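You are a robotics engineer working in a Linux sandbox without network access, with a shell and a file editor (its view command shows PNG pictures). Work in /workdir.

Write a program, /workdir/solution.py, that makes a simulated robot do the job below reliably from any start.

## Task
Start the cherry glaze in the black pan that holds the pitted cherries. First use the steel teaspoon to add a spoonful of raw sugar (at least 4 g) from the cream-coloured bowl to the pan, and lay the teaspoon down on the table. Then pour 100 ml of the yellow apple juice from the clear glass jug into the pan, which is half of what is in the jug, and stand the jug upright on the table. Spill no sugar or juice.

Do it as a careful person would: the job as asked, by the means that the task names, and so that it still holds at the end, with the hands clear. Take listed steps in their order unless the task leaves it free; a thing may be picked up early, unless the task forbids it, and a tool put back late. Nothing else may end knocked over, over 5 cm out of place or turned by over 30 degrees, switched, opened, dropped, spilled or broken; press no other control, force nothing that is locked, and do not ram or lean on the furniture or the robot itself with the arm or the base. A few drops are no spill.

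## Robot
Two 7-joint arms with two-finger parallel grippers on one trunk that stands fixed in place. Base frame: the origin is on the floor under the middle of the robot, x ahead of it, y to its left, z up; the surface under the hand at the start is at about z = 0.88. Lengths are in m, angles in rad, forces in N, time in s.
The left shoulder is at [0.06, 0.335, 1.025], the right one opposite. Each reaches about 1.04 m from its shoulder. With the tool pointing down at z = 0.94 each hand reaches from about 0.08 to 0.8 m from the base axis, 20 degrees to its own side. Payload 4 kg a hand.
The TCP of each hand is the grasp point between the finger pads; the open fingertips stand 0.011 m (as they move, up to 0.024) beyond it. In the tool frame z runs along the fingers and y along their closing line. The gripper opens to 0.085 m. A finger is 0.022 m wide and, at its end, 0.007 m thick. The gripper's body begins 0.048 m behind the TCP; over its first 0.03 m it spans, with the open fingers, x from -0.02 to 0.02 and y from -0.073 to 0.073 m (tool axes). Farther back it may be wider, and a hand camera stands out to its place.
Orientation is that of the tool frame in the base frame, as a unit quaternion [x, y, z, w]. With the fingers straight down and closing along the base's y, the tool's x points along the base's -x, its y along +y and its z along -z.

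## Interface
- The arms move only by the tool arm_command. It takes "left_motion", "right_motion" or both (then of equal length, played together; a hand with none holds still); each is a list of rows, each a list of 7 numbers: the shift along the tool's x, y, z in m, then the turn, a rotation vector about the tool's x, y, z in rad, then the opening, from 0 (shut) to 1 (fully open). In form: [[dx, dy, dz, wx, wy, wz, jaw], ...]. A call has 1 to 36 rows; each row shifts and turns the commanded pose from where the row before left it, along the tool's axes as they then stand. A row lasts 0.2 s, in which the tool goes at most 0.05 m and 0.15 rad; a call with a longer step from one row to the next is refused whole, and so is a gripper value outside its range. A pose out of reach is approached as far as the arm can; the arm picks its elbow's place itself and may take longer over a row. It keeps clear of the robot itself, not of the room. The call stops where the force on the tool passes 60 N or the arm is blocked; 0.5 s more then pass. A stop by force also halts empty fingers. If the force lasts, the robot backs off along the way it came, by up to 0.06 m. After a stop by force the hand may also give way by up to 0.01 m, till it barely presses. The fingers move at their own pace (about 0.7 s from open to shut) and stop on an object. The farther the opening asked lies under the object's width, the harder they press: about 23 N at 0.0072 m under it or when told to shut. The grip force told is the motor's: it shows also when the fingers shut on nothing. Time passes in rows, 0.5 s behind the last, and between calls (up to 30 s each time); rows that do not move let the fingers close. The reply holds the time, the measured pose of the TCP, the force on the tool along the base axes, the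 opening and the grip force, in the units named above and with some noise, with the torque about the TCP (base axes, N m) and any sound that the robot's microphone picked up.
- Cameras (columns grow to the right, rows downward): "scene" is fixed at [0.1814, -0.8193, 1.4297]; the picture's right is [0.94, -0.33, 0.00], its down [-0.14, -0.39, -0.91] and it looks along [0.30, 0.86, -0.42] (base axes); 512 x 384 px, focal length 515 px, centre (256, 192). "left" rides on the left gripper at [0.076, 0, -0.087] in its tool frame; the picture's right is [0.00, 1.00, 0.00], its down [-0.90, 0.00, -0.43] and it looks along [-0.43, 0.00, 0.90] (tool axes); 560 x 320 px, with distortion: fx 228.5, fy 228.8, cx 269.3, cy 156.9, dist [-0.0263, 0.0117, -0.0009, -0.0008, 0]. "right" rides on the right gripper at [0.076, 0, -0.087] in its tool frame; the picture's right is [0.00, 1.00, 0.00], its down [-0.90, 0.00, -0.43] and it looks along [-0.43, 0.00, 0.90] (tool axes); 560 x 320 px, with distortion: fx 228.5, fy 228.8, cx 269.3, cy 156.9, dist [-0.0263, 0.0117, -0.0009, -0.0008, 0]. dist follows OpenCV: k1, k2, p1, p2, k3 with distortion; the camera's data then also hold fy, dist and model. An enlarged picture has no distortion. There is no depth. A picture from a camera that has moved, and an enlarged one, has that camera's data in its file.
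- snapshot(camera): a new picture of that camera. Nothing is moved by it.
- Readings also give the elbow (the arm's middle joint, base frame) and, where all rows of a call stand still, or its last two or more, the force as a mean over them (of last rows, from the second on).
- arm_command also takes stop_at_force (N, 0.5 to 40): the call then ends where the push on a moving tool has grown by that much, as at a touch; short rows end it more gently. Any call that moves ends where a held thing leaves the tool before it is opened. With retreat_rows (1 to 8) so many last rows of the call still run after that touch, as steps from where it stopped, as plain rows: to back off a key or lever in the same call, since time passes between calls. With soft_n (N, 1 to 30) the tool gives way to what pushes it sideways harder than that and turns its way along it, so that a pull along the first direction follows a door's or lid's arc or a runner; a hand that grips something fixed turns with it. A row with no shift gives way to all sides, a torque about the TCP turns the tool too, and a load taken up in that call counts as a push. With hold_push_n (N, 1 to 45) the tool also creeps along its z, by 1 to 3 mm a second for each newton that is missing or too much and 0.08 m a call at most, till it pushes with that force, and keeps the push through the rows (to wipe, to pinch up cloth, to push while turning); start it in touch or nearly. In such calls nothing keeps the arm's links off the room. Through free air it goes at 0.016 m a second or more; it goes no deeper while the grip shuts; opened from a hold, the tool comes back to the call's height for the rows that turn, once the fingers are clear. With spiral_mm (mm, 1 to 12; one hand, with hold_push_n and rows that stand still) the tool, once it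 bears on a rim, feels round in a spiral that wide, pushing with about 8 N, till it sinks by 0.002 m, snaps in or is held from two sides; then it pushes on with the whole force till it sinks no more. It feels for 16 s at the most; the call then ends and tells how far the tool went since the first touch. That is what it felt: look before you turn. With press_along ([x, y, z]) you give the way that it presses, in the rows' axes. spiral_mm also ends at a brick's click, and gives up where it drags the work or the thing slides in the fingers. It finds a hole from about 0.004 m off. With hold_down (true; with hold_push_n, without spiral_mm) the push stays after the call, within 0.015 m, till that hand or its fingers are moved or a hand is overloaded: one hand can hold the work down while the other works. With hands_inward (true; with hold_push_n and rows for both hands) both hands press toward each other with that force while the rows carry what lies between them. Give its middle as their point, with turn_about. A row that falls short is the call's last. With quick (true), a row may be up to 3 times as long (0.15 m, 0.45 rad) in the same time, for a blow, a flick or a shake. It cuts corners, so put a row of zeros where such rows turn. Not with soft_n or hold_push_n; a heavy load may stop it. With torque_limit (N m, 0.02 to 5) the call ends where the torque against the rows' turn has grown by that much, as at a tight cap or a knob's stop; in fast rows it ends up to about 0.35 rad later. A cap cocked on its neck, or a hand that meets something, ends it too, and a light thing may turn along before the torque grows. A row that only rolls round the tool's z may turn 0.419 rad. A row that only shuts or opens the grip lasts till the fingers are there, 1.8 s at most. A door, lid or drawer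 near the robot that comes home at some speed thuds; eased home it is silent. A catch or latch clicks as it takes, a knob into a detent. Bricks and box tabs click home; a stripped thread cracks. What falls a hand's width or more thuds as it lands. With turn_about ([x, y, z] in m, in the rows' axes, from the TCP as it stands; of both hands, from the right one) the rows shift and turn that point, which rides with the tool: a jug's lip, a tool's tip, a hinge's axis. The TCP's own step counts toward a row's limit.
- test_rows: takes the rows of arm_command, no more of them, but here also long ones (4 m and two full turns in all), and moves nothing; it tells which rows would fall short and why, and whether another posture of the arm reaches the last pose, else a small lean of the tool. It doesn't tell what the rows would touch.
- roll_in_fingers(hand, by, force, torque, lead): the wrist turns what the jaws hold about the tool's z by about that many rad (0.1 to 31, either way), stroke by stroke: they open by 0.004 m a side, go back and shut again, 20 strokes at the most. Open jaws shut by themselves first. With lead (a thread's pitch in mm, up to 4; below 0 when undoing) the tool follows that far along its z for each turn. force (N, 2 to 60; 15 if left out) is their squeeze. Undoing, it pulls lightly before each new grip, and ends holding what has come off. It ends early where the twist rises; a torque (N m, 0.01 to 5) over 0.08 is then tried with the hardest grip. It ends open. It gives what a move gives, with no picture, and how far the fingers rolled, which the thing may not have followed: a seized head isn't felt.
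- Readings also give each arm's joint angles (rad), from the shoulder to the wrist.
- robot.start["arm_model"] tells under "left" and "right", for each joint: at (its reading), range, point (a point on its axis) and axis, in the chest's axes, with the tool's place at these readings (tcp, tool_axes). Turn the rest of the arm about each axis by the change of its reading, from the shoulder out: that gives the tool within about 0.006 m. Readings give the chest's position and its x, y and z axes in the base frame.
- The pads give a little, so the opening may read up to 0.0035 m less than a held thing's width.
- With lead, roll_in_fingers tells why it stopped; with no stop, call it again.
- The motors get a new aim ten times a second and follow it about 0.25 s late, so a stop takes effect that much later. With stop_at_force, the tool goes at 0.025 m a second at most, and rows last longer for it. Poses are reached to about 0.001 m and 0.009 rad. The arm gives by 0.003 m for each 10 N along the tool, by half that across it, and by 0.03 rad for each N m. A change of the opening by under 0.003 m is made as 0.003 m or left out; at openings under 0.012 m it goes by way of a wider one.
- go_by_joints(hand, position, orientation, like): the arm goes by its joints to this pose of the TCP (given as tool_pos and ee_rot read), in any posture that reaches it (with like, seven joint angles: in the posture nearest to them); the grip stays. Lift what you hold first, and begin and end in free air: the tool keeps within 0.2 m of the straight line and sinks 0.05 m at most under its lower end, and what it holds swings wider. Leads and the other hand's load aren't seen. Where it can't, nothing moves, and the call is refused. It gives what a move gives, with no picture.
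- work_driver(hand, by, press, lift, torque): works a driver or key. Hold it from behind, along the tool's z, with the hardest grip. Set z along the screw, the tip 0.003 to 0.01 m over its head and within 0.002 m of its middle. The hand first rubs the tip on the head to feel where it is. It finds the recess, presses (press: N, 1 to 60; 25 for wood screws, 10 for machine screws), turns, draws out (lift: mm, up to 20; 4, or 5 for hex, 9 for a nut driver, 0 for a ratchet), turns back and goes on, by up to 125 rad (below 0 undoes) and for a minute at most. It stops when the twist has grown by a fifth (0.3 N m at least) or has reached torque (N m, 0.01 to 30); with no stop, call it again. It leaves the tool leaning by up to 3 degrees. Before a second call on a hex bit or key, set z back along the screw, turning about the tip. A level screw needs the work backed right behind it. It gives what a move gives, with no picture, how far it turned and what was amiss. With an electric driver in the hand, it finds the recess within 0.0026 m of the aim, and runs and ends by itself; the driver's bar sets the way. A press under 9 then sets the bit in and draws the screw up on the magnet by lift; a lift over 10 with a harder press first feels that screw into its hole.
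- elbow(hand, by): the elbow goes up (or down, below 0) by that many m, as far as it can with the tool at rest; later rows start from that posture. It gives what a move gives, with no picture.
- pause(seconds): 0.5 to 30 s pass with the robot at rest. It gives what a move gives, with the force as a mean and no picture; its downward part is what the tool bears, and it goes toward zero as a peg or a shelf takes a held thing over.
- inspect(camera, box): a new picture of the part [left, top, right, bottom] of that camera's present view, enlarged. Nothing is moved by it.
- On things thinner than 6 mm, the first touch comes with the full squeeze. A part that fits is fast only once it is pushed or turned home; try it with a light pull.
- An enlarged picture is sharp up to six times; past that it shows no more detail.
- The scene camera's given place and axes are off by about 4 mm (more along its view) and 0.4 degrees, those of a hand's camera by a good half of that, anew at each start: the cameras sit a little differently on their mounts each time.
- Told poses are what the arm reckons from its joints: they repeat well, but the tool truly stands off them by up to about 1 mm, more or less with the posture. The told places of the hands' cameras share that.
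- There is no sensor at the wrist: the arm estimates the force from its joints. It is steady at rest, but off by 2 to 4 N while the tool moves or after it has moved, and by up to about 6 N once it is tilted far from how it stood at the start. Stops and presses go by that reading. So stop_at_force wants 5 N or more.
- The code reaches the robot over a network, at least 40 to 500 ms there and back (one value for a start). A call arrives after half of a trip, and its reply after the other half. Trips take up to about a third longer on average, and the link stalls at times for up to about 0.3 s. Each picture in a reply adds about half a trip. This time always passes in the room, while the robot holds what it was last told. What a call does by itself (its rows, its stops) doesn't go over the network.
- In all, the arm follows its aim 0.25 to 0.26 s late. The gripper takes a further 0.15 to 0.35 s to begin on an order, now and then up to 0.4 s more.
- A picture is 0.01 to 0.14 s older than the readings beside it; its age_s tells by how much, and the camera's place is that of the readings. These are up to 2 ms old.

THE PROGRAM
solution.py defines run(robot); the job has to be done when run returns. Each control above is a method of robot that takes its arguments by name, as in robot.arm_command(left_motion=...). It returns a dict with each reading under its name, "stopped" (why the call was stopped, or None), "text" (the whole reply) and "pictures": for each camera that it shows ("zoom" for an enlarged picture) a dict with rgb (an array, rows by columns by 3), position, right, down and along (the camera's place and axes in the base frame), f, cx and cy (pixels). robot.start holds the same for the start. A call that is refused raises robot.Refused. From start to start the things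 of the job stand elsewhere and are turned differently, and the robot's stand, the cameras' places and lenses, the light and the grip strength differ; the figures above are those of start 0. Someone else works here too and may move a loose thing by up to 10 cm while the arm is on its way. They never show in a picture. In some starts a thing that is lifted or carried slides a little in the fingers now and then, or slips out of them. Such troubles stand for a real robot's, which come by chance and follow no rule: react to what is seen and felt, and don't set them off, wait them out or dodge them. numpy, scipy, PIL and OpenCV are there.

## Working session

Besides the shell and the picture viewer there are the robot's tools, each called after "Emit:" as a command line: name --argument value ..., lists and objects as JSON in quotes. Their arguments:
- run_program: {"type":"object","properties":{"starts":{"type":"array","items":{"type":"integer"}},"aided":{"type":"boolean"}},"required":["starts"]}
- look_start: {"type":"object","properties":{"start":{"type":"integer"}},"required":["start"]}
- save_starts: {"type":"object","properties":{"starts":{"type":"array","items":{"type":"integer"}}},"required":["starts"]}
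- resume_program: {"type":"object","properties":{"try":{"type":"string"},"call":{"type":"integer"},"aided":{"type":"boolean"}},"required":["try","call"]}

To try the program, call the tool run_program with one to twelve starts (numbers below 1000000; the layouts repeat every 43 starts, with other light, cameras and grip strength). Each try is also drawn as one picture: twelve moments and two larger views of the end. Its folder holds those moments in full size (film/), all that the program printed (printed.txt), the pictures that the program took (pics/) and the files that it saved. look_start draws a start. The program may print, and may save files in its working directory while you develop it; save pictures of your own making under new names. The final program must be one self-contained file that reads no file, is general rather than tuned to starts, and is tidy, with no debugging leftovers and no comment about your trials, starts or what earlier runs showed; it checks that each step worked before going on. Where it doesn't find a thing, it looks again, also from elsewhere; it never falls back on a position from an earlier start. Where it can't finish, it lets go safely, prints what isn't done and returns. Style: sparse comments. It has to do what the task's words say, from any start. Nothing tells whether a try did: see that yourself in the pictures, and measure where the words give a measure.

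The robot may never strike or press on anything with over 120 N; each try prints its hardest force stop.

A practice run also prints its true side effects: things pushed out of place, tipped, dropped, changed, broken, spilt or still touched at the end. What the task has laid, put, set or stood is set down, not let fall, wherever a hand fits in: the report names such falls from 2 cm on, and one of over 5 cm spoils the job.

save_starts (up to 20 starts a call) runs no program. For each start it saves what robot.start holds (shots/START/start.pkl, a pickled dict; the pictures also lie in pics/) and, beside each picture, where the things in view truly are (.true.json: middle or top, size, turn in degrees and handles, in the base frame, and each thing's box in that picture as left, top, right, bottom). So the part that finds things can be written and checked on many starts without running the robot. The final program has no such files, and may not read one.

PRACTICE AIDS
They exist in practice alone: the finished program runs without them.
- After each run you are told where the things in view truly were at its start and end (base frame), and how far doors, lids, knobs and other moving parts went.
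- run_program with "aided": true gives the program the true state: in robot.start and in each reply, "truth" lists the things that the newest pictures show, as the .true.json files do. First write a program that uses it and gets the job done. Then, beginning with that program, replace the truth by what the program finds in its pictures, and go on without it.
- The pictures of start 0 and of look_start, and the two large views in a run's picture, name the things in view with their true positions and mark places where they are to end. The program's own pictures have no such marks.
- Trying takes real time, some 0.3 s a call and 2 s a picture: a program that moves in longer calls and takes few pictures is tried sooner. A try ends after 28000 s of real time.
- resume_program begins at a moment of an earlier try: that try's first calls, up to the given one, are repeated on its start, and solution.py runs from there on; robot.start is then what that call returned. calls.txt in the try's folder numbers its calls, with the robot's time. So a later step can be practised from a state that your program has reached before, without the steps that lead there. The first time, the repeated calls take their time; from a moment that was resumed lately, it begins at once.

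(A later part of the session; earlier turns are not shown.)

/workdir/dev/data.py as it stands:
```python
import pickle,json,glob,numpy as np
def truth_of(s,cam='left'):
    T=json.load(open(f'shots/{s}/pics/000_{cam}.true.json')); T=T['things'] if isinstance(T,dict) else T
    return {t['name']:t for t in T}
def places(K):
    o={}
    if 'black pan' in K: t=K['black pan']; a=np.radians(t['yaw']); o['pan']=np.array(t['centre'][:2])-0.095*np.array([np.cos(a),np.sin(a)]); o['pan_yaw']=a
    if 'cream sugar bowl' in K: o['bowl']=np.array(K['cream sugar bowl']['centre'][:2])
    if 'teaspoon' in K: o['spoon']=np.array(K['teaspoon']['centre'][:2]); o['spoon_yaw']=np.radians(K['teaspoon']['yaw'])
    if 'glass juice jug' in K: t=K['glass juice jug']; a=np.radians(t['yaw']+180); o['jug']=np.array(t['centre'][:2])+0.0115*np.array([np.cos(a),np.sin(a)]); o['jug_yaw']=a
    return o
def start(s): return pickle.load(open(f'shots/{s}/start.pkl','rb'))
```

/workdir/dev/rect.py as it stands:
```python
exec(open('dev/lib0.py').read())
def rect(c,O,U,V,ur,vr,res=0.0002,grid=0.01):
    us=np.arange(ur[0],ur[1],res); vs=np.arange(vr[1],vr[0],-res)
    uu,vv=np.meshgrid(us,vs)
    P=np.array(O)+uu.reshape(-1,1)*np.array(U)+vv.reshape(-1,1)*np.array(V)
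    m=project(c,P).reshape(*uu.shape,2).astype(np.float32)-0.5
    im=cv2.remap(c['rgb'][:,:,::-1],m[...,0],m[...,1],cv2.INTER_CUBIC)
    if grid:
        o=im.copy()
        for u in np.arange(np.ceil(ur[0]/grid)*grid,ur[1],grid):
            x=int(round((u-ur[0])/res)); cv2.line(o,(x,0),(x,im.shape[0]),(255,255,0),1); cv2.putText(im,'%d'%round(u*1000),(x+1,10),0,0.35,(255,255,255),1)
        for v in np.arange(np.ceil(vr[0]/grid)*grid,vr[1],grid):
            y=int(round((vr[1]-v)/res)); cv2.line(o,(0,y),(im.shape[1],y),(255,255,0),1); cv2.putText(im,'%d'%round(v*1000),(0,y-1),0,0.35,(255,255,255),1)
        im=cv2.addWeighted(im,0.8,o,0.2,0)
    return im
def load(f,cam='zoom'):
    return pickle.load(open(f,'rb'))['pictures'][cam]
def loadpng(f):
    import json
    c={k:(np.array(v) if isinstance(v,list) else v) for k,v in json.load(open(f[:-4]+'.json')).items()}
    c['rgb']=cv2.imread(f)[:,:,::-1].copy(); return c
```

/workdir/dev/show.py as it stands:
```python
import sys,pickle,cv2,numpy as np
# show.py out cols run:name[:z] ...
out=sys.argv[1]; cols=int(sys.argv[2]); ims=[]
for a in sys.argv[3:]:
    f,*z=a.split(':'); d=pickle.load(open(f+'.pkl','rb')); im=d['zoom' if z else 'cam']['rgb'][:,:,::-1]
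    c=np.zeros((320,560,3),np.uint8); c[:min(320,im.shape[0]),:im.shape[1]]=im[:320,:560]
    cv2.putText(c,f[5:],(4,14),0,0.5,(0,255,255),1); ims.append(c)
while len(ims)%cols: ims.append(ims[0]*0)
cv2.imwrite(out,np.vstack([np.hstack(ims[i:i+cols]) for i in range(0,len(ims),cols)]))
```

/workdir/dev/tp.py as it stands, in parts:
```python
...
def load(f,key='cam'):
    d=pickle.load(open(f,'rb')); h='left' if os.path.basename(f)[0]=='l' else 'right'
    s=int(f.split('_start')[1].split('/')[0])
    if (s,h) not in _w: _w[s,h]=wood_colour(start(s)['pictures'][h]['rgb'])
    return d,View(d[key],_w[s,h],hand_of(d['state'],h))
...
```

```bash
cd /workdir; cat v/t1.py; cat dev/side.py; cat dev/kin.py | head -60; python3 -c "
import pickle
s=pickle.load(open('shots/0/start.pkl','rb'))
print(s.keys()); print({k:(v if k!='rgb' else v.shape) for k,v in s['pictures']['left'].items()})
print(s['text'][:1500])
"; cat shots/0/pics/000_scene.true.json | head -c 2500
```

```text
exec(open('dev/tp.py').read())
rep('pan scene',shots('scene',43),find_pan,'pan')
rep('pan left',shots('left',43),find_pan,'pan')
rep('pan survey',runs('02[01]*/l_survey'),find_pan,'pan')
rep('pan l_pan',runs('02[01]*/l_pan','pan'),find_pan,'pan')
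rep('pan l_watch',runs('02[01]*/l_watch','pan'),find_pan,'pan')
rep('bowl hi',runs('02[01]*/l_bowl_hi','bowl'),find_bowl,'bowl')
rep('bowl mid',runs('02[01]*/l_bowl_mid','bowl'),find_bowl,'bowl')
rep('bowl scene',shots('scene',43),find_bowl,'bowl')
rep('bowl survey',runs('02[01]*/l_survey'),find_bowl,'bowl')
rep('juice scene',shots('scene',43),find_juice,'jug')
rep('juice survey',runs('02[013]*/r_survey'),find_juice,'jug')
rep('juice lo',runs('023*/r_?jug_lo0','jug'),find_juice,'jug')
rep('spoon survey',runs('02[01]*/l_survey'),find_spoon,'spoon',1)
rep('spoon hi',runs('02[01]*/l_spoon_hi?','spoon'),find_spoon,'spoon',1)
rep('spoon lo',runs('02[01]*/l_spoon_lo?','spoon'),find_spoon,'spoon',1)
def fp(name,items,fn,key):
    out=[];n=0;top=0
    for tag,v,T,near in items:
        DBG.clear(); r=fn(v,near); n+=1
        if r is None: top=max(top,DBG[-1][0] if DBG else 0); continue
        p=r[0] if isinstance(r,tuple) else r
        if key not in T or np.linalg.norm(p[:2]-T[key])>0.03: out.append((tag,(p[:2]*100).round().tolist(),DBG[-1]))
    print('FP',name,n,'top rejected',top,len(out),out[:8])
fp('bowl in r_survey',runs('02[013]*/r_survey'),find_bowl,'bowl')
fp('bowl in right',shots('right',43),find_bowl,'bowl')
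fp('bowl in left',shots('left',43),find_bowl,'bowl')
fp('juice in left',shots('left',43),find_juice,'jug')
fp('juice in right',shots('right',43),find_juice,'jug')
fp('juice in l_survey',runs('02[01]*/l_survey'),find_juice,'jug')
fp('spoon in r_survey',runs('02[013]*/r_survey'),find_spoon,'spoon')
fp('spoon in right',shots('right',43),find_spoon,'spoon')
fp('spoon in left',shots('left',43),find_spoon,'spoon')
fp('spoon in scene',shots('scene',43),find_spoon,'spoon')
fp('pan in r_survey',runs('02[013]*/r_survey'),find_pan,'pan')
fp('pan in spoon_hi',runs('02[01]*/l_spoon_hi0'),find_pan,'pan')
import sys
exec(open('dev/rect.py').read())
def side(c,o,Rj,show=None):
    v=o-c['position']; v[2]=0; v/=np.linalg.norm(v); U=np.cross(v,[0,0,1])
    a=np.linspace(-1.0,1.0,121); z=np.arange(0.075,-0.012,-0.0002)
    Pn=o+0.0385*(np.sin(a)[None,:,None]*U-np.cos(a)[None,:,None]*v)+z[:,None,None]*Rj[:,2]
    m=project(c,Pn.reshape(-1,3)).reshape(len(z),len(a),2).astype(np.float32)-0.5
    im=cv2.remap(c['rgb'],m[...,0],m[...,1],cv2.INTER_CUBIC)
    if show is not None:
        s=cv2.resize(im[:,:,::-1],None,fx=1.5,fy=2,interpolation=cv2.INTER_LINEAR).copy()
        for k in range(-10,75,5):
            y=int((0.075-k/1000)/0.0001); cv2.line(s,(0,y),(14 if k%10 else 30,y),(255,0,0),1)
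            if k%10==0: cv2.putText(s,str(k),(32,y+4),0,0.4,(255,0,0),1)
        show.append(s)
    p=np.median(im[:,30:91].astype(float),1)
    return z,p
if __name__=='__main__':
    S=[]
    for f in sys.argv[1:]:
        d=pickle.load(open('runs/'+f+'.pkl','rb')); o,Rj=d['jug']; side(d['zoom'],o,Rj,S); cv2.putText(S[-1],f[4:].replace('start','').replace('/l_',' '),(60,14),0,0.45,(0,0,255),1)
    cv2.imwrite('v/a.png',np.hstack(S))
exec(open('dev/rect.py').read())
from scipy.optimize import least_squares
M=pickle.load(open('shots/0/start.pkl','rb'))['arm_model']
CH=np.array([0,0,1.0248])
def fk(h,q,pts=False):
    m=M[h]; R=np.eye(3); t=np.zeros(3); P=[]
    for i in range(7):
        a=np.array(m['axis'][i]); a/=np.linalg.norm(a); p=np.array(m['point'][i])
        P.append(R@p+t+CH)
        Ri=Rot.from_rotvec(a*(q[i]-m['at'][i])).as_matrix()
        t=t+R@(p-Ri@p); R=R@Ri
    p=R@np.array(m['tcp'])+t+CH; Rt=R@np.array(m['tool_axes']).T
    return (p,Rt,np.array(P)) if pts else (p,Rt)
def ik(h,p,R,q0=None,w=1e-3):
    m=M[h]; q0=np.array(m['at'] if q0 is None else q0); lo,hi=np.array(m['range']).T
    def f(q):
        a,A=fk(h,q); return np.r_[a-p,0.3*Rot.from_matrix(A@R.T).as_rotvec(),w*(q-q0)]
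    r=least_squares(f,np.clip(q0,lo+1e-3,hi-1e-3),bounds=(lo,hi))
    return r.x,np.linalg.norm(r.fun[:6])
dict_keys(['stopped', 'text', 'time_s', 'left_tool_pos', 'left_ee_rot', 'left_ft_force', 'left_moment', 'left_opening', 'left_gripper_force', 'left_joint angles', 'left_elbow', 'right_tool_pos', 'right_ee_rot', 'right_ft_force', 'right_moment', 'right_opening', 'right_gripper_force', 'right_joint angles', 'right_elbow', 'chest position', 'chest axes', 'pictures', 'arm_model'])
{'position': array([0.3557, 0.1596, 1.233 ]), 'right': array([-4.0e-04,  1.0e+00,  1.7e-03]), 'down': array([ 9.018e-01, -4.000e-04,  4.324e-01]), 'along': array([ 0.4324,  0.0017, -0.9018]), 'f': 228.5, 'cx': 269.3, 'cy': 156.9, 'fy': 228.8, 'dist': array([-0.0263,  0.0117, -0.0009, -0.0008,  0.    ]), 'model': 'radial', 'age_s': 0.041, 'rgb': (320, 560, 3)}
time_s: 0.0
left_tool_pos: [0.4319, 0.1584, 1.1458]
left_ee_rot: [-0.001, 1.0, 0.0, 0.001]
left_ft_force: [0.0, 0.0, 0.0]
left_moment: [0.0, 0.0, 0.0]
left_opening: 0.0852
left_gripper_force: 0.1
left_joint angles: [0.03, 0.274, -0.569, 1.262, 0.148, 1.644, 2.569]
left_elbow: [0.1709, 0.3332, 1.431]
right_tool_pos: [0.3406, -0.1597, 1.1777]
right_ee_rot: [0.001, 1.0, 0.0, 0.0]
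right_ft_force: [0.0, 0.0, 0.0]
right_moment: [0.0, 0.0, 0.0]
right_opening: 0.0852
right_gripper_force: 0.1
right_joint angles: [0.557, 0.04, 0.016, 1.396, -0.002, 1.705, 2.601]
right_elbow: [0.0769, -0.3261, 1.4451]
chest position: [0.0, -0.0001, 1.0248]
chest axes: [[1.0, -0.0002, 0.0], [0.0002, 1.0, 0.0], [0.0, 0.0, 1.0]]
{"time_s": 0.0, "things": [{"name": "teaspoon", "centre": [0.352, 0.289, 0.887], "size": [0.14, 0.029, 0.014], "yaw": -20.0, "tilt": 1, "foot_top_z": [0.88, 0.894], "handles": [[0.334, 0.295, 0.887]], "box": [145, 204, 203, 210]}, {"name": "cream sugar bowl", "centre": [0.56, 0.15, 0.905], "size": [0.108, 0.108, 0.049], "yaw": -90.0, "tilt": 0, "foot_top_z": [0.88, 0.929], "box": [252, 193, 300, 225]}, {"name": "black pan", "centre": [0.48, -0.145, 0.933], "size": [0.395, 0.205, 0.106], "yaw": -90.0, "tilt": 0, "foot_top_z": [0.88, 0.986], "handles": [[0.48, -0.268, 0.974]], "box": [220, 224, 357, 328]}, {"name": "wooden table", "top": [0.6, 0.0, 0.88], "size": [1.9, 0.54], "yaw": -90.0}, {"name": "glass juice jug", "centre": [0.58, -0.313, 0.948], "size": [0.13, 0.084, 0.136], "yaw": -90.0, "tilt": 0, "foot_top_z": [0.88, 1.016], "handles": [[0.58, -0.372, 0.968]], "box": [366, 256, 435, 365]}, {"name": "pitted cherry", "centre": [0.455, 0.014, 0.895], "size": [0.024, 0.023, 0.02], "yaw": 32.0, "tilt": 51, "foot_top_z": [0.876, 0.914], "box": [246, 247, 257, 259]}, {"name": "pitted cherry", "centre": [0.481, 0.021, 0.895], "size": [0.023, 0.022, 0.02], "yaw": -51.0, "tilt": 44, "foot_top_z": [0.879, 0.91], "box": [257, 244, 269, 254]}, {"name": "pitted cherry", "centre": [0.437, -0.007, 0.895], "size": [0.024, 0.023, 0.021], "yaw": -30.0, "tilt": 15, "foot_top_z": [0.881, 0.91], "box": [240, 254, 253, 264]}, {"name": "pitted cherry", "centre": [0.469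, -0.002, 0.895], "size": [0.024, 0.023, 0.02], "yaw": -103.0, "tilt": 32, "foot_top_z": [0.88, 0.91], "box": [255, 250, 267, 261]}, {"name": "pitted cherry", "centre": [0.513, 0.013, 0.895], "size": [0.024, 0.023, 0.021], "yaw": -143.0, "tilt": 55, "foot_top_z": [0.876, 0.915], "box": [273, 242, 284, 254]}, {"name": "pitted cherry", "centre": [0.494, -0.004, 0.895], "size": [0.023, 0.022, 0.02], "yaw": 180.0, "tilt": 8, "foot_top_z": [0.883, 0.906], "box": [267, 249, 279, 259]}, {"name": "pitted cherry", "centre": [0.427, -0.029, 0.895], "size": [0.024, 0.023, 0.02], "yaw": -2.0, "tilt": 8, "foot_top_z": [0.883, 0.907], "box": [238, 261, 251, 273]}, {"name": "pitted cherry", "centre": [0.455, -0.028, 0.895], "size": [0.023, 0.022, 0.02], "yaw": -78.0, "tilt": 15, "foot_top_z": [0.882, 0.907], "box": [253, 258, 265, 270]}, {"name": "pitted cherry", "centre": [0.533, -0.002, 0.895], "size": [0.024, 0.023, 0.021], "yaw": 102.0, "tilt": 38, "foot_top_z": [0.876, 0.914], "box": [285, 244, 297, 255]}, {"name": "pit
```

View /workdir/start0/pics/000_scene.png

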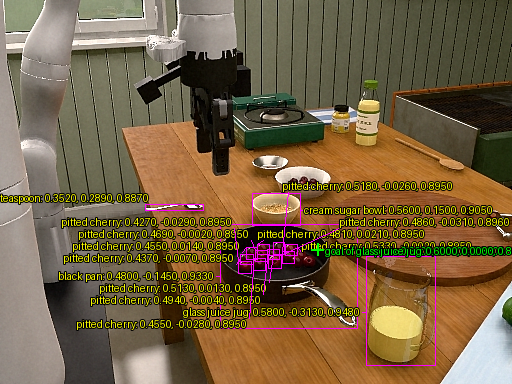

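```bash
cd /workdir; ls runs/021_start3 runs/023_start5 | head -120; cat runs/021_start3/log.txt | cut -c1-220; cat runs/021_start3/calls.txt | cut -c1-150 | head -100
```

```text
runs/021_start3:
calls.txt
film
film.png
l_back.pkl
l_bowl_hi.pkl
l_bowl_lo.pkl
l_bowl_mid.pkl
l_dump.pkl
l_empty.pkl
l_end.pkl
l_full.pkl
l_held.pkl
l_laid.pkl
l_lev0.pkl
l_lev1.pkl
l_p74.pkl
l_pan.pkl
l_pan1.pkl
l_pour.pkl
l_spoon_hi0.pkl
l_spoon_lo0.pkl
l_survey.pkl
l_t40.pkl
l_watch.pkl
log.txt
pics
printed.txt
r_end.pkl
r_gripped.pkl
r_jug_hi0.pkl
r_jug_lo0.pkl
r_lev0.pkl
r_lev1.pkl
r_p74.pkl
r_p78.pkl
r_park.pkl
r_pour.pkl
r_survey.pkl
r_t40.pkl
r_t62.pkl
solution.py

runs/023_start5:
calls.txt
film
film.png
log.txt
pics
printed.txt
r_0b0.pkl
r_0b30.pkl
r_0end.pkl
r_0grip.pkl
r_0jug_lo0.pkl
r_0lift.pkl
r_0low.pkl
r_0t30.pkl
r_0t48.pkl
r_0t58.pkl
r_0w.pkl
r_1b0.pkl
r_1b30.pkl
r_1end.pkl
r_1grip.pkl
r_1jug_lo0.pkl
r_1lift.pkl
r_1low.pkl
r_1t30.pkl
r_1t48.pkl
r_1t58.pkl
r_1w.pkl
r_2b0.pkl
r_2b30.pkl
r_2end.pkl
r_2grip.pkl
r_2jug_lo0.pkl
r_2lift.pkl
r_2low.pkl
r_2t30.pkl
r_2t48.pkl
r_2t58.pkl
r_2w.pkl
r_survey.pkl
solution.py
touch [-0.0001 -0.0001  0.0004]
grip 0.0079 31.8 [-0.1, 0.2, -0.7]
l_held t 23.0 seen spoon off [0.1 0.5 0.5] tilt 1 0 open 0.0079
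l_bowl_hi t 26.6 seen spoon off [-0.1  0.5  0.4] tilt 1 0 open 0.0079
l_bowl_mid t 28.4 seen spoon off [0.6 0.  1.1] tilt 1 0 open 0.0079
l_bowl_lo t 32.3 seen spoon off [-0.  -0.   0.9] tilt 55 55 open 0.0079
l_full t 42.0 seen spoon off [-0.   0.4  0.4] tilt 1 0 open 0.0079
bowl pushed [-0.001 -0.003  0.   ]
l_pan t 47.7 seen spoon off [0.  0.2 0.3] tilt 1 0 open 0.0079
l_dump t 59.2 seen spoon off [ 0.2 -0.2 -0.3] tilt 70 70 open 0.0079
l_empty t 63.7 seen spoon off [-0.5  0.1 -1. ] tilt 1 0 open 0.0079
l_back t 68.5 seen spoon off [-0.1 -0.2 -0.6] tilt 0 0 open 0.0079
lay touch [ 0.0005 -0.0005 -0.0001]
closed 0.0115 31.7
gripped t 101.9 jug off [ 1.2  0.4 -0.3] tilt 0 0.3 yaw -90.0 0.0115
lev0 t 105.1 jug off [ 0.9  0.2 -0.3] tilt 0 0.2 yaw -90.0 0.0115
t40 t 113.9 jug off [ 0.8  0.2 -0.5] tilt 39 39.4 yaw -49.0 0.0115
t62 t 120.7 jug off [ 1.   0.2 -0.8] tilt 62 62.2 yaw -34.0 0.0115
p74 t 127.7 jug off [ 0.6 -0.7 -0.4] tilt 74 74.2 yaw -36.0 0.0115
p78 t 131.8 jug off [ 1.5  0.3 -0.2] tilt 77 77.6 yaw -34.0 0.0115
pour t 135.4 jug off [ 0.7  0.2 -0.2] tilt 77 77.5 yaw -34.0 0.0115
lev1 t 148.3 jug off [ 1.1 -0.4 -0.6] tilt 0 0.3 yaw -90.0 0.0115
l_pan1 148.3 -94/37 -79/82
set [0.0003 0.     0.0004]
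1 2.4 s arm_command
2 2.7 s snapshot
3 4.6 s arm_command
4 4.9 s snapshot
5 7.2 s arm_command
6 8.3 s arm_command
7 8.6 s snapshot
8 9.1 s inspect
9 11.0 s arm_command
10 11.3 s snapshot
11 13.0 s arm_command
12 14.3 s pause
13 18.1 s arm_command
14 19.1 s arm_command
15 21.1 s arm_command
16 23.0 s arm_command
17 23.3 s snapshot
18 25.6 s arm_command
19 26.6 s arm_command
20 27.0 s snapshot
21 28.4 s arm_command
22 28.7 s snapshot
23 30.9 s arm_command
24 32.3 s arm_command
25 32.6 s snapshot
26 40.8 s arm_command
27 42.0 s arm_command
28 42.4 s snapshot
29 47.7 s arm_command
30 48.1 s snapshot
31 56.2 s arm_command
32 59.2 s arm_command
33 59.5 s snapshot
34 61.7 s arm_command
35 63.7 s arm_command
36 64.1 s snapshot
37 64.5 s inspect
38 67.5 s arm_command
39 68.5 s arm_command
40 68.8 s snapshot
41 70.8 s arm_command
42 72.1 s pause
43 75.7 s arm_command
44 77.6 s arm_command
45 79.7 s arm_command
46 81.5 s arm_command
47 81.8 s snapshot
48 85.3 s arm_command
49 86.3 s arm_command
50 86.7 s snapshot
51 87.1 s inspect
52 90.0 s arm_command
53 90.3 s snapshot
54 90.8 s inspect
55 94.3 s arm_command
56 94.6 s snapshot
57 95.1 s inspect
58 97.0 s arm_command
59 97.3 s snapshot
60 99.7 s arm_command
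61 101.9 s arm_command
62 102.2 s snapshot
63 102.7 s inspect
64 105.1 s arm_command
65 106.9 s pause
66 107.2 s snapshot
67 107.7 s inspect
68 108.1 s snapshot
69 108.6 s inspect
70 113.9 s arm_command
71 114.2 s snapshot
72 114.7 s inspect
73 115.2 s snapshot
74 115.7 s inspect
75 119.6 s arm_command
76 120.7 s arm_command
77 121.0 s snapshot
78 121.4 s inspect
79 123.0 s arm_command
80 125.6 s arm_command
81 127.7 s arm_command
82 128.0 s snapshot
83 128.4 s inspect
84 129.1 s snapshot
85 129.6 s inspect
86 131.8 s arm_command
87 132.1 s snapshot
88 132.5 s inspect
89 135.4 s pause
90 135.8 s snapshot
91 136.3 s inspect
92 136.8 s snapshot
93 137.2 s inspect
94 139.8 s arm_command
95 142.6 s arm_command
96 145.5 s arm_command
97 148.3 s pause
98 148.7 s snapshot
99 149.1 s inspect
100 149.6 s snapshot
```

```bash
cd /workdir; for d in runs/022_* runs/023_*; do echo "$d: $(tail -n 3 $d/printed.txt | tr '\n' ' ' | cut -c1-330)"; done; python3 -c "
exec(open('dev/data.py').read())
s=start(0); print(s['arm_model']['left']['range'])
Y=[]
for k in range(43):
    K={}
    for c in ('scene','left','right'): K.update(truth_of(k,c))
    p=places(K); Y.append((int(np.degrees(p['spoon_yaw'])%360),k,tuple((p['spoon']*100).round().astype(int).tolist()),tuple((p['pan']*100).round().astype(int).tolist())))
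print(sorted(Y))
"
```

```text
runs/022_start13: | . lift:-3,-9,8 low:-4,-11,10 t30:-21,-37,41 DROP 
runs/022_start22: | . lift:-1,-9,8 low:-3,-11,10 t30:-24,-42,45 DROP 
runs/022_start27: | . lift:-2,-9,9 low:-3,-9,11 t30:-21,-38,43 DROP 
runs/022_start28: | . lift:-1,-8,8 low:-3,-12,10 t30:-32,-46,54 DROP 
runs/022_start36: | . lift:-2,-10,9 low:-3,-10,10 t30:-20,-37,40 DROP 
runs/022_start41: | . lift:-2,-9,8 low:-4,-12,10 t30:-20,-38,42 DROP 
runs/022_start44: | . lift:-2,-9,8 low:-3,-12,10 t30:-22,-41,43 DROP 
runs/022_start45: | . lift:-1,-9,9 low:-2,-10,11 t30:-22,-42,46 DROP 
runs/022_start46: | . lift:-2,-9,8 low:-4,-11,10 t30:-27,-44,48 DROP 
runs/022_start47: | . lift:-3,-8,8 low:-4,-11,11 t30:-36,-48,58 DROP 
runs/022_start5: | . lift:-2,-9,9 low:-3,-10,10 t30:-22,-39,44 DROP 
runs/022_start9: | . lift:-2,-10,8 low:-2,-10,10 t30:-32,-47,56 DROP 
runs/023_start13: (77, (-0.0515, 0.084)) | . . low:-4,-15,5 t30:-4,-20,7 DROP 
runs/023_start22: (83, (-0.0517, 0.084)) | . . . . . . . b30:3,-4,1 b0:1,-7,1 | . . low:-6,-16,10 | . . . . . . . . . 
runs/023_start27: (77, (-0.0515, 0.084)) | . . . . t48:4,-5,-1 t58:4,-5,-1 w:8,-5,-1 b30:8,-5,-1 b0:6,-9,2 | . . . t30:-1,-6,5 t48:-1,-6,4 t58:-1,-6,4 w:-1,-6,5 b30:-2,-5,5 b0:-2,-6,4 | . . . . . . . . . 
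runs/023_start28: (83, (-0.0517, 0.084)) | . . . . . . . . . | . . . . . . . b30:3,-5,-1 b0:0,-8,2 | . . . . . . w:6,-2,-4 b30:6,0,-4 b0:5,-3,4 
runs/023_start36: (77, (-0.0515, 0.084)) | . . . . . . . . . | . . low:-3,-18,3 t30:-4,-25,2 DROP 
runs/023_start41: (83, (-0.0517, 0.084)) | . . . . . . . . b0:-3,-5,5 | . . . . . t58:0,-2,2 . . b0:-4,-6,5 | . . low:-3,-4,4 t30:-2,-5,4 t48:-2,-4,4 t58:-1,-4,3 w:-2,-4,4 b30:-2,-5,4 b0:-3,-4,4 
runs/023_start5: (77, (-0.0515, 0.084)) | . . low:-4,-18,4 t30:-4,-18,3 t48:-5,-18,4 t58:-4,-18,4 w:-5,-19,5 b30:-5,-18,4 b0:3,-19,2 | . . . . . . . . . | . . . t30:-1,-3,2 t48:-1,-4,2 t58:0,-3,2 w:-1,-4,2 b30:1,-12,6 b0:1,-12,5 
runs/023_start9: (83, (-0.0517, 0.084)) | . . . . . . . . . | . . . t30:-1,-5,3 t48:-1,-4,3 t58:-1,-5,3 w:2,-5,0 b30:3,-4,1 b0:3,-5,1 | . . low:-2,-5,3 t30:-1,-6,3 t48:-1,-6,4 t58:-1,-6,3 w:-2,-6,4 b30:-2,-6,4 b0:-2,-6,4 
[[-3.05433, 3.05433], [-2.19911, 2.19911], [-3.05433, 3.05433], [0.03491, 2.53073], [-3.05433, 3.05433], [-2.04204, 2.04204], [-3.05433, 3.05433]]
[(9, 26, (41, 35), (53, 5)), (13, 16, (47, 32), (53, 0)), (17, 36, (41, 32), (48, -5)), (28, 21, (41, 33), (53, 5)), (42, 12, (48, 36), (53, 0)), (52, 13, (39, 27), (53, 0)), (55, 7, (39, 36), (53, 0)), (64, 28, (51, 36), (58, 0)), (67, 42, (45, 23), (48, 0)), (80, 8, (49, 24), (53, -5)), (84, 25, (48, 26), (53, 0)), (87, 18, (38, 31), (53, 5)), (101, 5, (38, 30), (53, 5)), (105, 27, (44, 29), (58, -5)), (133, 34, (46, 25), (58, 0)), (140, 22, (40, 34), (48, 0)), (140, 35, (46, 36), (53, 0)), (148, 41, (40, 41), (48, 5)), (158, 6, (52, 32), (58, -5)), (158, 19, (47, 28), (53, -5)), (162, 15, (39, 25), (48, 0)), (169, 4, (50, 36), (53, 0)), (201, 33, (47, 29), (53, 5)), (204, 3, (49, 34), (58, -5)), (213, 31, (48, 35), (53, 0)), (214, 17, (41, 39), (53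, 0)), (218, 24, (47, 27), (58, 0)), (223, 30, (56, 30), (58, -5)), (233, 2, (46, 34), (53, 0)), (270, 14, (40, 31), (53, -5)), (272, 1, (40, 40), (53, 0)), (284, 23, (48, 22), (58, -5)), (287, 11, (39, 38), (53, 0)), (292, 39, (40, 24), (53, 0)), (297, 10, (40, 35), (53, -5)), (299, 29, (43, 31), (48, 0)), (304, 38, (42, 28), (53, -5)), (305, 40, (42, 42), (53, 5)), (314, 37, (40, 34), (53, -5)), (319, 32, (40, 32), (48, 5)), (329, 9, (46, 29), (53, 5)), (340, 0, (35, 29), (48, -5)), (346, 20, (46, 38), (58, 0))]
```

```bash
cd /workdir; python3 -c "
exec(open('dev/data.py').read())
import os
from scipy.spatial.transform import Rotation
for f in sorted(glob.glob('runs/02[01]*/l_spoon_lo0.pkl')):
    d=pickle.load(open(f,'rb')); st=d['state']; R=Rotation.from_quat(st['left_ee_rot']).as_matrix()
    print(f[5:-16],round(np.degrees(np.arctan2(R[0,1],-R[1,1]))%360),np.round(st['left_tool_pos'],2),st['left_joint angles'])
"; grep -h " go " runs/02[01]*/printed.txt | cut -c1-250 | head; grep -h -i "stopped" runs/02[013]*/printed.txt | sort | uniq -c | cut -c1-250
```

```text
020_start0 340 [0.32 0.3  0.94] [-0.344, -0.047, -0.372, 2.325, -0.124, 0.7, 0.408]
020_start11 287 [0.38 0.41 0.93] [-0.148, 0.209, 0.311, 2.047, -0.293, 0.941, 1.904]
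020_start19 158 [0.5  0.27 0.93] [-0.346, 0.714, -0.885, 1.487, 0.532, 1.384, 2.916]
020_start22 140 [0.42 0.32 0.94] [0.572, 0.382, 0.641, 1.855, -0.131, 1.11, -2.327]
020_start24 218 [0.49 0.29 0.93] [-0.421, 0.595, -0.7, 1.587, 0.251, 1.203, 2.159]
020_start27 105 [0.44 0.26 0.93] [0.73, 0.414, 0.611, 1.806, -0.084, 1.063, -1.939]
020_start28 64 [0.5  0.33 0.93] [0.023, 0.386, -0.11, 1.778, 0.253, 0.934, -1.388]
020_start3 204 [0.51 0.35 0.94] [0.0, 0.56, 0.127, 1.48, -0.126, 1.283, 2.883]
020_start36 17 [0.38 0.32 0.93] [-0.262, 0.096, -0.387, 2.19, 0.155, 0.71, -0.529]
020_start41 151 [0.43 0.39 0.93] [-0.878, 0.881, -1.456, 1.751, 0.855, 1.541, 2.901]
020_start5 101 [0.39 0.28 0.93] [-0.031, 0.284, -0.417, 1.965, 0.311, 1.035, -2.318]
020_start9 329 [0.43 0.3  0.94] [0.19, 0.194, 0.234, 2.061, -0.206, 0.763, 0.721]
021_start0 340 [0.32 0.3  0.94] [-0.347, -0.049, -0.377, 2.325, -0.119, 0.703, 0.401]
021_start11 287 [0.38 0.41 0.94] [-0.148, 0.208, 0.309, 2.046, -0.295, 0.942, 1.904]
021_start12 42 [0.45 0.34 0.94] [0.482, 0.269, 0.524, 1.984, -0.035, 0.792, -0.698]
021_start13 52 [0.37 0.24 0.94] [0.609, 0.159, 0.211, 2.103, 0.18, 0.852, -1.426]
021_start19 158 [0.5  0.27 0.94] [-0.337, 0.7, -0.852, 1.489, 0.503, 1.372, 2.939]
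021_start22 140 [0.42 0.32 0.94] [0.571, 0.384, 0.641, 1.852, -0.131, 1.112, -2.325]
021_start24 218 [0.49 0.29 0.93] [-0.419, 0.6, -0.702, 1.58, 0.255, 1.215, 2.168]
021_start27 105 [0.44 0.26 0.93] [0.728, 0.412, 0.609, 1.808, -0.084, 1.061, -1.939]
021_start28 64 [0.5  0.33 0.93] [0.028, 0.391, -0.106, 1.773, 0.255, 0.942, -1.391]
021_start3 204 [0.51 0.35 0.93] [0.003, 0.552, 0.129, 1.494, -0.126, 1.265, 2.883]
021_start36 17 [0.38 0.32 0.93] [-0.26, 0.096, -0.387, 2.189, 0.161, 0.712, -0.529]
021_start41 151 [0.43 0.39 0.93] [-0.878, 0.855, -1.429, 1.756, 0.836, 1.513, 2.916]
right go [ 0.68   -0.4094  1.0985] err [-0.0159  0.0071  0.003 ] [-1.4103 -0.5703  2.1978] F [1.6, 0.5, 1.3] open 0.0679 t 102.3 [-0.358, 1.004, -0.565, 0.175, 0.065, 2.061, 1.667] ['right hand out of reach, approached as far as the arm can: row 8 (r
right go [ 0.68   -0.3586  0.9938] err [-0.0002 -0.0007  0.0035] [0.9103 0.0791 0.0175] F [2.3, -1.9, 4.5] open 0.0115 t 130.4 [-0.424, 0.946, -0.546, 0.705, -0.016, 1.606, 1.644] ["right joints allow a turn about the tool's z of: [5.061, -1.571]"]
right go [ 0.68   -0.4094  1.0985] err [-0.0175  0.006   0.0036] [-1.6647 -0.895   2.54  ] F [1.1, 0.3, 1.4] open 0.0684 t 99.4 [-0.374, 0.991, -0.642, 0.211, 0.133, 2.04, 1.663] ['right hand out of reach, approached as far as the arm can: row 8 (row
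right go [ 0.58   -0.2586  0.9938] err [-0.0005 -0.0009  0.003 ] [0.9103 0.2374 0.0526] F [0.9, -1.5, 3.3] open 0.0115 t 122.4 [0.11, 0.588, 0.408, 1.346, -0.667, 1.422, 1.983] ["right joints allow a turn about the tool's z of: [5.411, -1.222]"]
left go [0.432  0.3042 1.0068] err [-0.0009  0.0004 -0.0369] [-0.0576 -0.2118  0.3941] F [-0.3, 1.0, 1.0] open 0.0 t 27.9 [0.244, 0.133, 0.288, 2.004, -0.173, 0.867, 0.675] ["left joints allow a turn about the tool's z of: [2.443, -3.84]", 'stopped i
right go [ 0.68   -0.4094  1.0985] err [-0.0173  0.0055  0.0042] [-1.5855 -0.7107  2.0828] F [2.1, -0.1, 2.6] open 0.0685 t 103.3 [-0.37, 0.984, -0.552, 0.213, 0.049, 2.04, 1.667] ['right hand out of reach, approached as far as the arm can: row 8 (ro
right go [ 0.68   -0.3586  1.0398] err [ 0.0005 -0.0002  0.0033] [ 0.3212 -0.3164 -0.0701] F [2.5, -1.3, 3.3] open 0.0 t 111.8 [-0.393, 0.939, -0.567, 0.559, 0.009, 1.738, 1.604] ["right joints allow a turn about the tool's z of: [4.887, -1.571]"]
right go [ 0.68   -0.3586  0.9938] err [ 0.0001 -0.0013  0.0121] [-0.1883 -0.5974 -0.2983] F [0.5, 0.6, 19.4] open 0.0 t 144.2 [-0.426, 0.932, -0.572, 0.705, 0.017, 1.602, 1.625] ["right joints allow a turn about the tool's z of: [5.061, -1.571]"]
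right go [ 0.68   -0.3086  0.9938] err [-0.0002  0.      0.0037] [ 1.481  -0.3869 -0.5006] F [2.4, -0.4, 4.5] open 0.0116 t 176.9 [0.152, 0.969, 1.042, 0.846, -1.206, 1.857, 2.044] ["right joints allow a turn about the tool's z of: [5.061, -1.047]"]
right go [ 0.68   -0.4094  1.0985] err [-0.0179  0.0061  0.0037] [-2.0779 -0.5701  2.1973] F [0.5, 0.9, 0.1] open 0.0684 t 94.3 [-0.367, 0.993, -0.639, 0.201, 0.14, 2.049, 1.656] ['right hand out of reach, approached as far as the arm can: row 8 (row
      1 left go [0.432  0.3042 1.0068] err [-0.0009  0.0004 -0.0369] [-0.0576 -0.2118  0.3941] F [-0.3, 1.0, 1.0] open 0.0 t 27.9 [0.244, 0.133, 0.288, 2.004, -0.173, 0.867, 0.675] ["left joints allow a turn about the tool's z of: [2.443, -3.84]", 's
      1 stopped stopped in row 18 (right hand): the held thing left the tool; the commanded pose is now the measured one
      1 stopped stopped in row 4 (left hand): the held thing left the tool; the commanded pose is now the measured one
      1 stopped stopped in row 5 (left hand): the held thing left the tool; the commanded pose is now the measured one
      1 stopped stopped in row 6 (right hand): the held thing left the tool; the commanded pose is now the measured one
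      1 stopped stopped in row 7 (left hand): the held thing left the tool; the commanded pose is now the measured one
      1 stopped stopped in row 8 (right hand): the held thing left the tool; the commanded pose is now the measured one
```

```bash
cd /workdir; diff runs/022_start5/solution.py runs/023_start5/solution.py | cut -c1-260; cat runs/022_start5/log.txt; head -12 runs/023_start9/log.txt; python3 dev/show.py v/a.png 2 runs/023_start9/r_0jug_lo0 runs/023_start9/r_0jug_lo0:z runs/023_start9/r_0grip runs/023_start9/r_0t58
```

```text
77c77,78
<     al=D(78); tip=(-0.065,0.075)
---
>     key=min(KEYS,key=lambda s:np.linalg.norm(np.array(KEYS[s])-robot.start['pictures']['scene']['position']))
>     al,tip=VAR[key]; print(VAR[key]); al=D(al)
89c90
<         return np.abs(e).max()<20 and b.last['right_opening']>0.005
---
>         return np.abs(e).max()<20 and (abs(dt)<6 or n[1:] not in ('lift','low')) and b.last['right_opening']>0.005
114a116,119
> 
> DRY=True
> KEYS={5: [1.612, -0.05, 1.27], 9: [0.674, -0.766, 1.202], 13: [1.204, -0.298, 1.305], 22: [1.081, 0.45, 1.438], 27: [1.16, 0.457, 1.42], 28: [1.215, -0.343, 1.444], 36: [1.254, 0.073, 1.304], 41: [1.239, 0.137, 1.33]}
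> VAR={5: (77, (-0.0515, 0.084)), 9: (83, (-0.0517, 0.084)), 13: (77, (-0.0515, 0.084)), 22: (83, (-0.0517, 0.084)), 27: (77, (-0.0515, 0.084)), 28: (83, (-0.0517, 0.084)), 36: (77, (-0.0515, 0.084)), 41: (83, (-0.0517, 0.084))}
0grip t 10.3 off [-0.  0.  1.] dtilt -0 0.012 [-1.1, 1.6, -0.2]
0lift t 11.8 off [-2. -0. -9.] dtilt 9 0.012 [-3.2, 2.5, -6.3]
0low t 14.3 off [ -3.  -0. -10.] dtilt 10 0.012 [-1.6, -1.7, -1.8]
0t30 t 17.2 off [-22.   1. -39.] dtilt 44 0.012 [-1.5, -1.0, -7.2]
0grip t 15.7 off [ 0.  0. -1.] dtilt -0 0.0112 [-0.7, -3.9, 2.4]
0lift t 18.2 off [ 1.  0. -1.] dtilt -0 0.0112 [0.1, -2.0, -3.4]
0low t 21.4 off [ 0. -0. -0.] dtilt 1 0.0112 [-1.1, -1.2, -4.0]
0t30 t 25.1 off [1. 1. 0.] dtilt -0 0.0112 [0.0, -1.2, -5.7]
0t48 t 28.2 off [ 0.  0. -1.] dtilt -0 0.0112 [-2.6, -2.9, -4.1]
0t58 t 30.5 off [ 0.  0. -1.] dtilt 0 0.0112 [-1.2, -1.1, -2.7]
0w t 36.9 off [ 1.  0. -1.] dtilt 0 0.0112 [-0.9, -1.3, -2.4]
0b30 t 40.8 off [ 0.  0. -0.] dtilt -0 0.0112 [-1.9, -1.2, -4.2]
0b0 t 46.2 off [ 1.  0. -3.] dtilt 1 0.0112 [-0.6, -1.1, -5.9]
1grip t 61.3 off [ 0.  0. -0.] dtilt -0 0.0112 [-1.1, -2.8, 2.2]
1lift t 63.7 off [ 0.  1. -1.] dtilt 1 0.0112 [1.4, -2.1, -4.6]
1low t 67.0 off [ 0.  0. -1.] dtilt -0 0.0112 [-1.4, -2.0, -4.3]
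```

View /workdir/v/a.png

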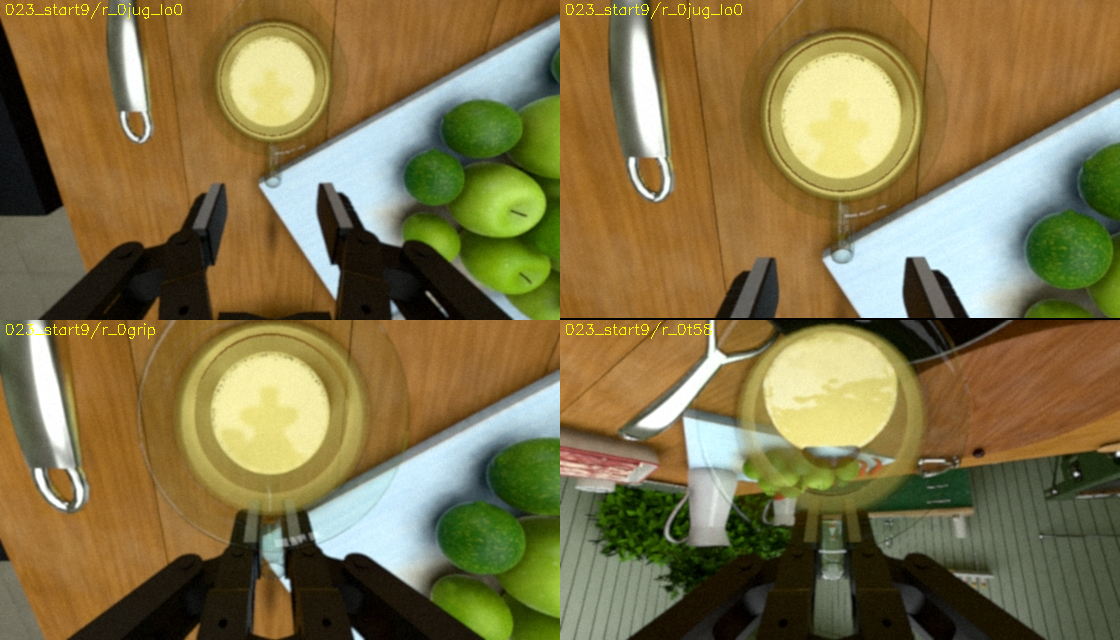

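```bash
cd /workdir; grep -H "spoon off" runs/02[01]*/printed.txt | sed 's/runs.//; s/.printed.txt//' | cut -c1-130; echo; grep -h "spoon off" runs/02[01]*/log.txt | awk '{ if ($(NF-3)-$(NF-2)>3 || $(NF-2)-$(NF-3)>3) print }' | head -40
```

```text
020_start22:l_dump t 63.1 seen spoon off [-3.2 -1.2 -1.4] tilt 75 70 open 0.0077
020_start22:l_empty t 66.7 seen spoon off [-3.4 -0.1 -1.9] tilt 6 0 open 0.0077
020_start22:l_back t 75.2 seen spoon off [-3.5 -0.1 -1.6] tilt 5 0 open 0.0077
020_start28:l_dump t 73.2 seen spoon off [-3.5 -0.2 -1.4] tilt 74 70 open 0.0076
020_start28:l_empty t 78.9 seen spoon off [-4.4 -0.8 -1.3] tilt 4 0 open 0.0076
020_start28:l_back t 87.0 seen spoon off [-3.5 -0.5 -0.5] tilt 4 0 open 0.0076
020_start36:l_dump t 52.8 seen spoon off [-3.4  0.1 -1.7] tilt 78 72 open 0.0077
020_start36:l_empty t 57.1 seen spoon off [-4.9  0.2 -1.6] tilt 6 0 open 0.0077
020_start36:l_back t 62.8 seen spoon off [-7.2  0.  -2.4] tilt 8 0 open 0.0077
020_start5:l_bowl_hi t 32.2 seen spoon off [  58.6 -191.9 -119.6] tilt 13 0 open 0.0
020_start5:l_bowl_mid t 33.3 seen spoon off [  96.3 -191.9  -76.8] tilt 13 0 open 0.0
020_start5:l_bowl_lo t 37.9 seen spoon off [ 154.1 -191.    47.4] tilt 13 55 open 0.0
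020_start5:l_full t 46.9 seen spoon off [  99.2 -192.7  -74.4] tilt 13 0 open 0.0
020_start5:l_pan t 52.0 seen spoon off [-111.4 -167.   -79.7] tilt 13 0 open 0.0
020_start5:l_dump t 56.7 seen spoon off [ 111.3 -224.5    1.3] tilt 13 72 open 0.0
020_start5:l_empty t 60.6 seen spoon off [-128.7 -180.  -111.4] tilt 13 0 open 0.0
020_start5:l_back t 67.8 seen spoon off [ -70.3  -12.7 -100.5] tilt 13 1 open 0.0
020_start9:l_held t 27.9 seen spoon off [ -3.9  -3.7 -63.2] tilt 18 0 open 0.0
020_start9:l_bowl_hi t 32.4 seen spoon off [  -1.7 -164.2 -121.5] tilt 18 0 open 0.0
020_start9:l_bowl_mid t 34.3 seen spoon off [  37.4 -167.4  -74.3] tilt 18 1 open 0.0
020_start9:l_bowl_lo t 38.4 seen spoon off [ 119.1 -165.3    0.1] tilt 18 55 open 0.0
020_start9:l_full t 48.4 seen spoon off [  39.7 -166.3  -75.9] tilt 18 0 open 0.0
020_start9:l_pan t 54.2 seen spoon off [-170.3 -138.7  -81.2] tilt 18 0 open 0.0
020_start9:l_dump t 66.0 seen spoon off [ -93.5 -279.6   56.3] tilt 18 69 open 0.0
020_start9:l_empty t 71.0 seen spoon off [-188.3 -153.7 -110.5] tilt 18 0 open 0.0
020_start9:l_back t 76.0 seen spoon off [  -4.5   -2.9 -100.6] tilt 18 0 open 0.0
021_start13:l_held t 26.0 seen spoon off [-165.    96.3 -683.8] tilt 12 0 open 0.0
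021_start13:l_bowl_hi t 31.9 seen spoon off [  87.7 -369.7 -998. ] tilt 0 0 open 0.0
021_start13:l_bowl_mid t 33.3 seen spoon off [ 123.4 -362.7 -955.8] tilt 0 0 open 0.0
021_start13:l_bowl_lo t 36.5 seen spoon off [ 892.4 -361.6 -430.2] tilt 0 55 open 0.0
021_start13:l_full t 45.6 seen spoon off [ 122.2 -363.2 -955.1] tilt 0 0 open 0.0
021_start13:l_pan t 50.6 seen spoon off [ -83.8 -339.  -959.6] tilt 0 0 open 0.0
021_start13:l_dump t 55.4 seen spoon off [ 991.5 -326.6 -129.9] tilt 0 72 open 0.0
021_start13:l_empty t 59.7 seen spoon off [ -98.6 -353.4 -989.8] tilt 0 0 open 0.0
021_start13:l_back t 65.8 seen spoon off [-145.8   82.7 -979.5] tilt 0 0 open 0.0
021_start22:l_empty t 66.9 seen spoon off [-3.1  0.3 -1.5] tilt 5 0 open 0.0077

l_held t 32.7 seen spoon off [-0.3  0.1  0.1] tilt 18 0 open 0.0081
l_bowl_hi t 40.0 seen spoon off [0.6 0.9 0.5] tilt 21 0 open 0.0081
l_bowl_mid t 41.3 seen spoon off [-0.7  1.   0.4] tilt 21 0 open 0.0081
l_bowl_lo t 44.5 seen spoon off [ 0.   1.7 -0.1] tilt 59 55 open 0.0081
l_full t 53.4 seen spoon off [-0.8  1.6  0.1] tilt 21 0 open 0.0081
l_pan t 58.1 seen spoon off [0.3 1.3 0.7] tilt 22 0 open 0.0081
l_empty t 66.8 seen spoon off [-0.1  1.1  0.6] tilt 25 0 open 0.0081
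l_back t 74.1 seen spoon off [-0.8  1.7  1.1] tilt 92 0 open 0.0028
l_empty t 61.8 seen spoon off [ 0.8 -0.1 -0.7] tilt 4 0 open 0.0081
l_back t 66.8 seen spoon off [0.1 0.  0.4] tilt 4 0 open 0.0081
l_held t 22.1 seen spoon off [ 0.1 -0.6  0.6] tilt 4 0 open 0.0082
l_bowl_hi t 27.0 seen spoon off [ 0.4 -0.5  0.5] tilt 4 0 open 0.0082
l_bowl_mid t 28.5 seen spoon off [ 0.3 -0.5  0.4] tilt 4 0 open 0.0082
l_full t 41.9 seen spoon off [ 0.5 -0.6  0.6] tilt 5 0 open 0.0082
l_pan t 47.5 seen spoon off [ 0.6 -0.7  0.7] tilt 5 0 open 0.0082
l_dump t 58.8 seen spoon off [-0.1 -0.6 -0.2] tilt 66 70 open 0.0082
l_empty t 63.3 seen spoon off [0.2 0.  0. ] tilt 6 0 open 0.0082
l_back t 68.7 seen spoon off [ 0.2 -0.6 -0.2] tilt 6 0 open 0.0082
l_bowl_mid t 35.6 seen spoon off [ 0.1  0.7 -0.4] tilt 4 0 open 0.0081
l_pan t 52.7 seen spoon off [-2.9  0.5 -1.2] tilt 5 0 open 0.0081
l_dump t 63.3 seen spoon off [-2.9  0.5 -1.2] tilt 75 70 open 0.0077
l_back t 75.5 seen spoon off [-2.9 -0.1 -1.2] tilt 5 0 open 0.0077
l_full t 52.7 seen spoon off [0.4 0.9 0.6] tilt 4 0 open 0.0081
l_pan t 57.5 seen spoon off [ 0.7  0.5 -0.2] tilt 8 0 open 0.0081
l_empty t 66.3 seen spoon off [ 0.4  0.2 -1.4] tilt 8 0 open 0.0081
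l_back t 73.6 seen spoon off [ 1.  -1.  -0.6] tilt 14 0 open 0.0081
l_full t 53.4 seen spoon off [-0.8 -0.5 -0.3] tilt 4 0 open 0.008
l_pan t 59.2 seen spoon off [-0.6 -0.9  0.1] tilt 4 0 open 0.008
l_bowl_hi t 29.7 seen spoon off [-1.5 -0.4 -0.8] tilt 5 0 open 0.0079
l_bowl_mid t 31.0 seen spoon off [-0.3  0.4 -0.6] tilt 5 0 open 0.0079
l_bowl_lo t 34.5 seen spoon off [-0.4 -0.4 -0.3] tilt 59 55 open 0.0079
l_full t 43.7 seen spoon off [-1.3  0.1 -0.2] tilt 4 0 open 0.0079
l_pan t 49.1 seen spoon off [-0.5  0.3  0.1] tilt 4 0 open 0.0079
l_empty t 58.5 seen spoon off [-0.8  0.  -0.3] tilt 4 0 open 0.0079
l_held t 28.6 seen spoon off [ 0.6 -0.1 -0. ] tilt 16 1 open 0.008
l_bowl_hi t 33.0 seen spoon off [ 0.  -0.4  0.3] tilt 20 0 open 0.008
l_bowl_mid t 34.3 seen spoon off [-0.2  2.   1.8] tilt 91 0 open 0.0029
l_bowl_lo t 37.5 seen spoon off [-0.3  1.7  1.4] tilt 99 55 open 0.0029
l_full t 46.5 seen spoon off [0.6 1.6 1.2] tilt 93 0 open 0.0029
l_pan t 51.7 seen spoon off [0.1 1.4 1.1] tilt 92 0 open 0.0029
```

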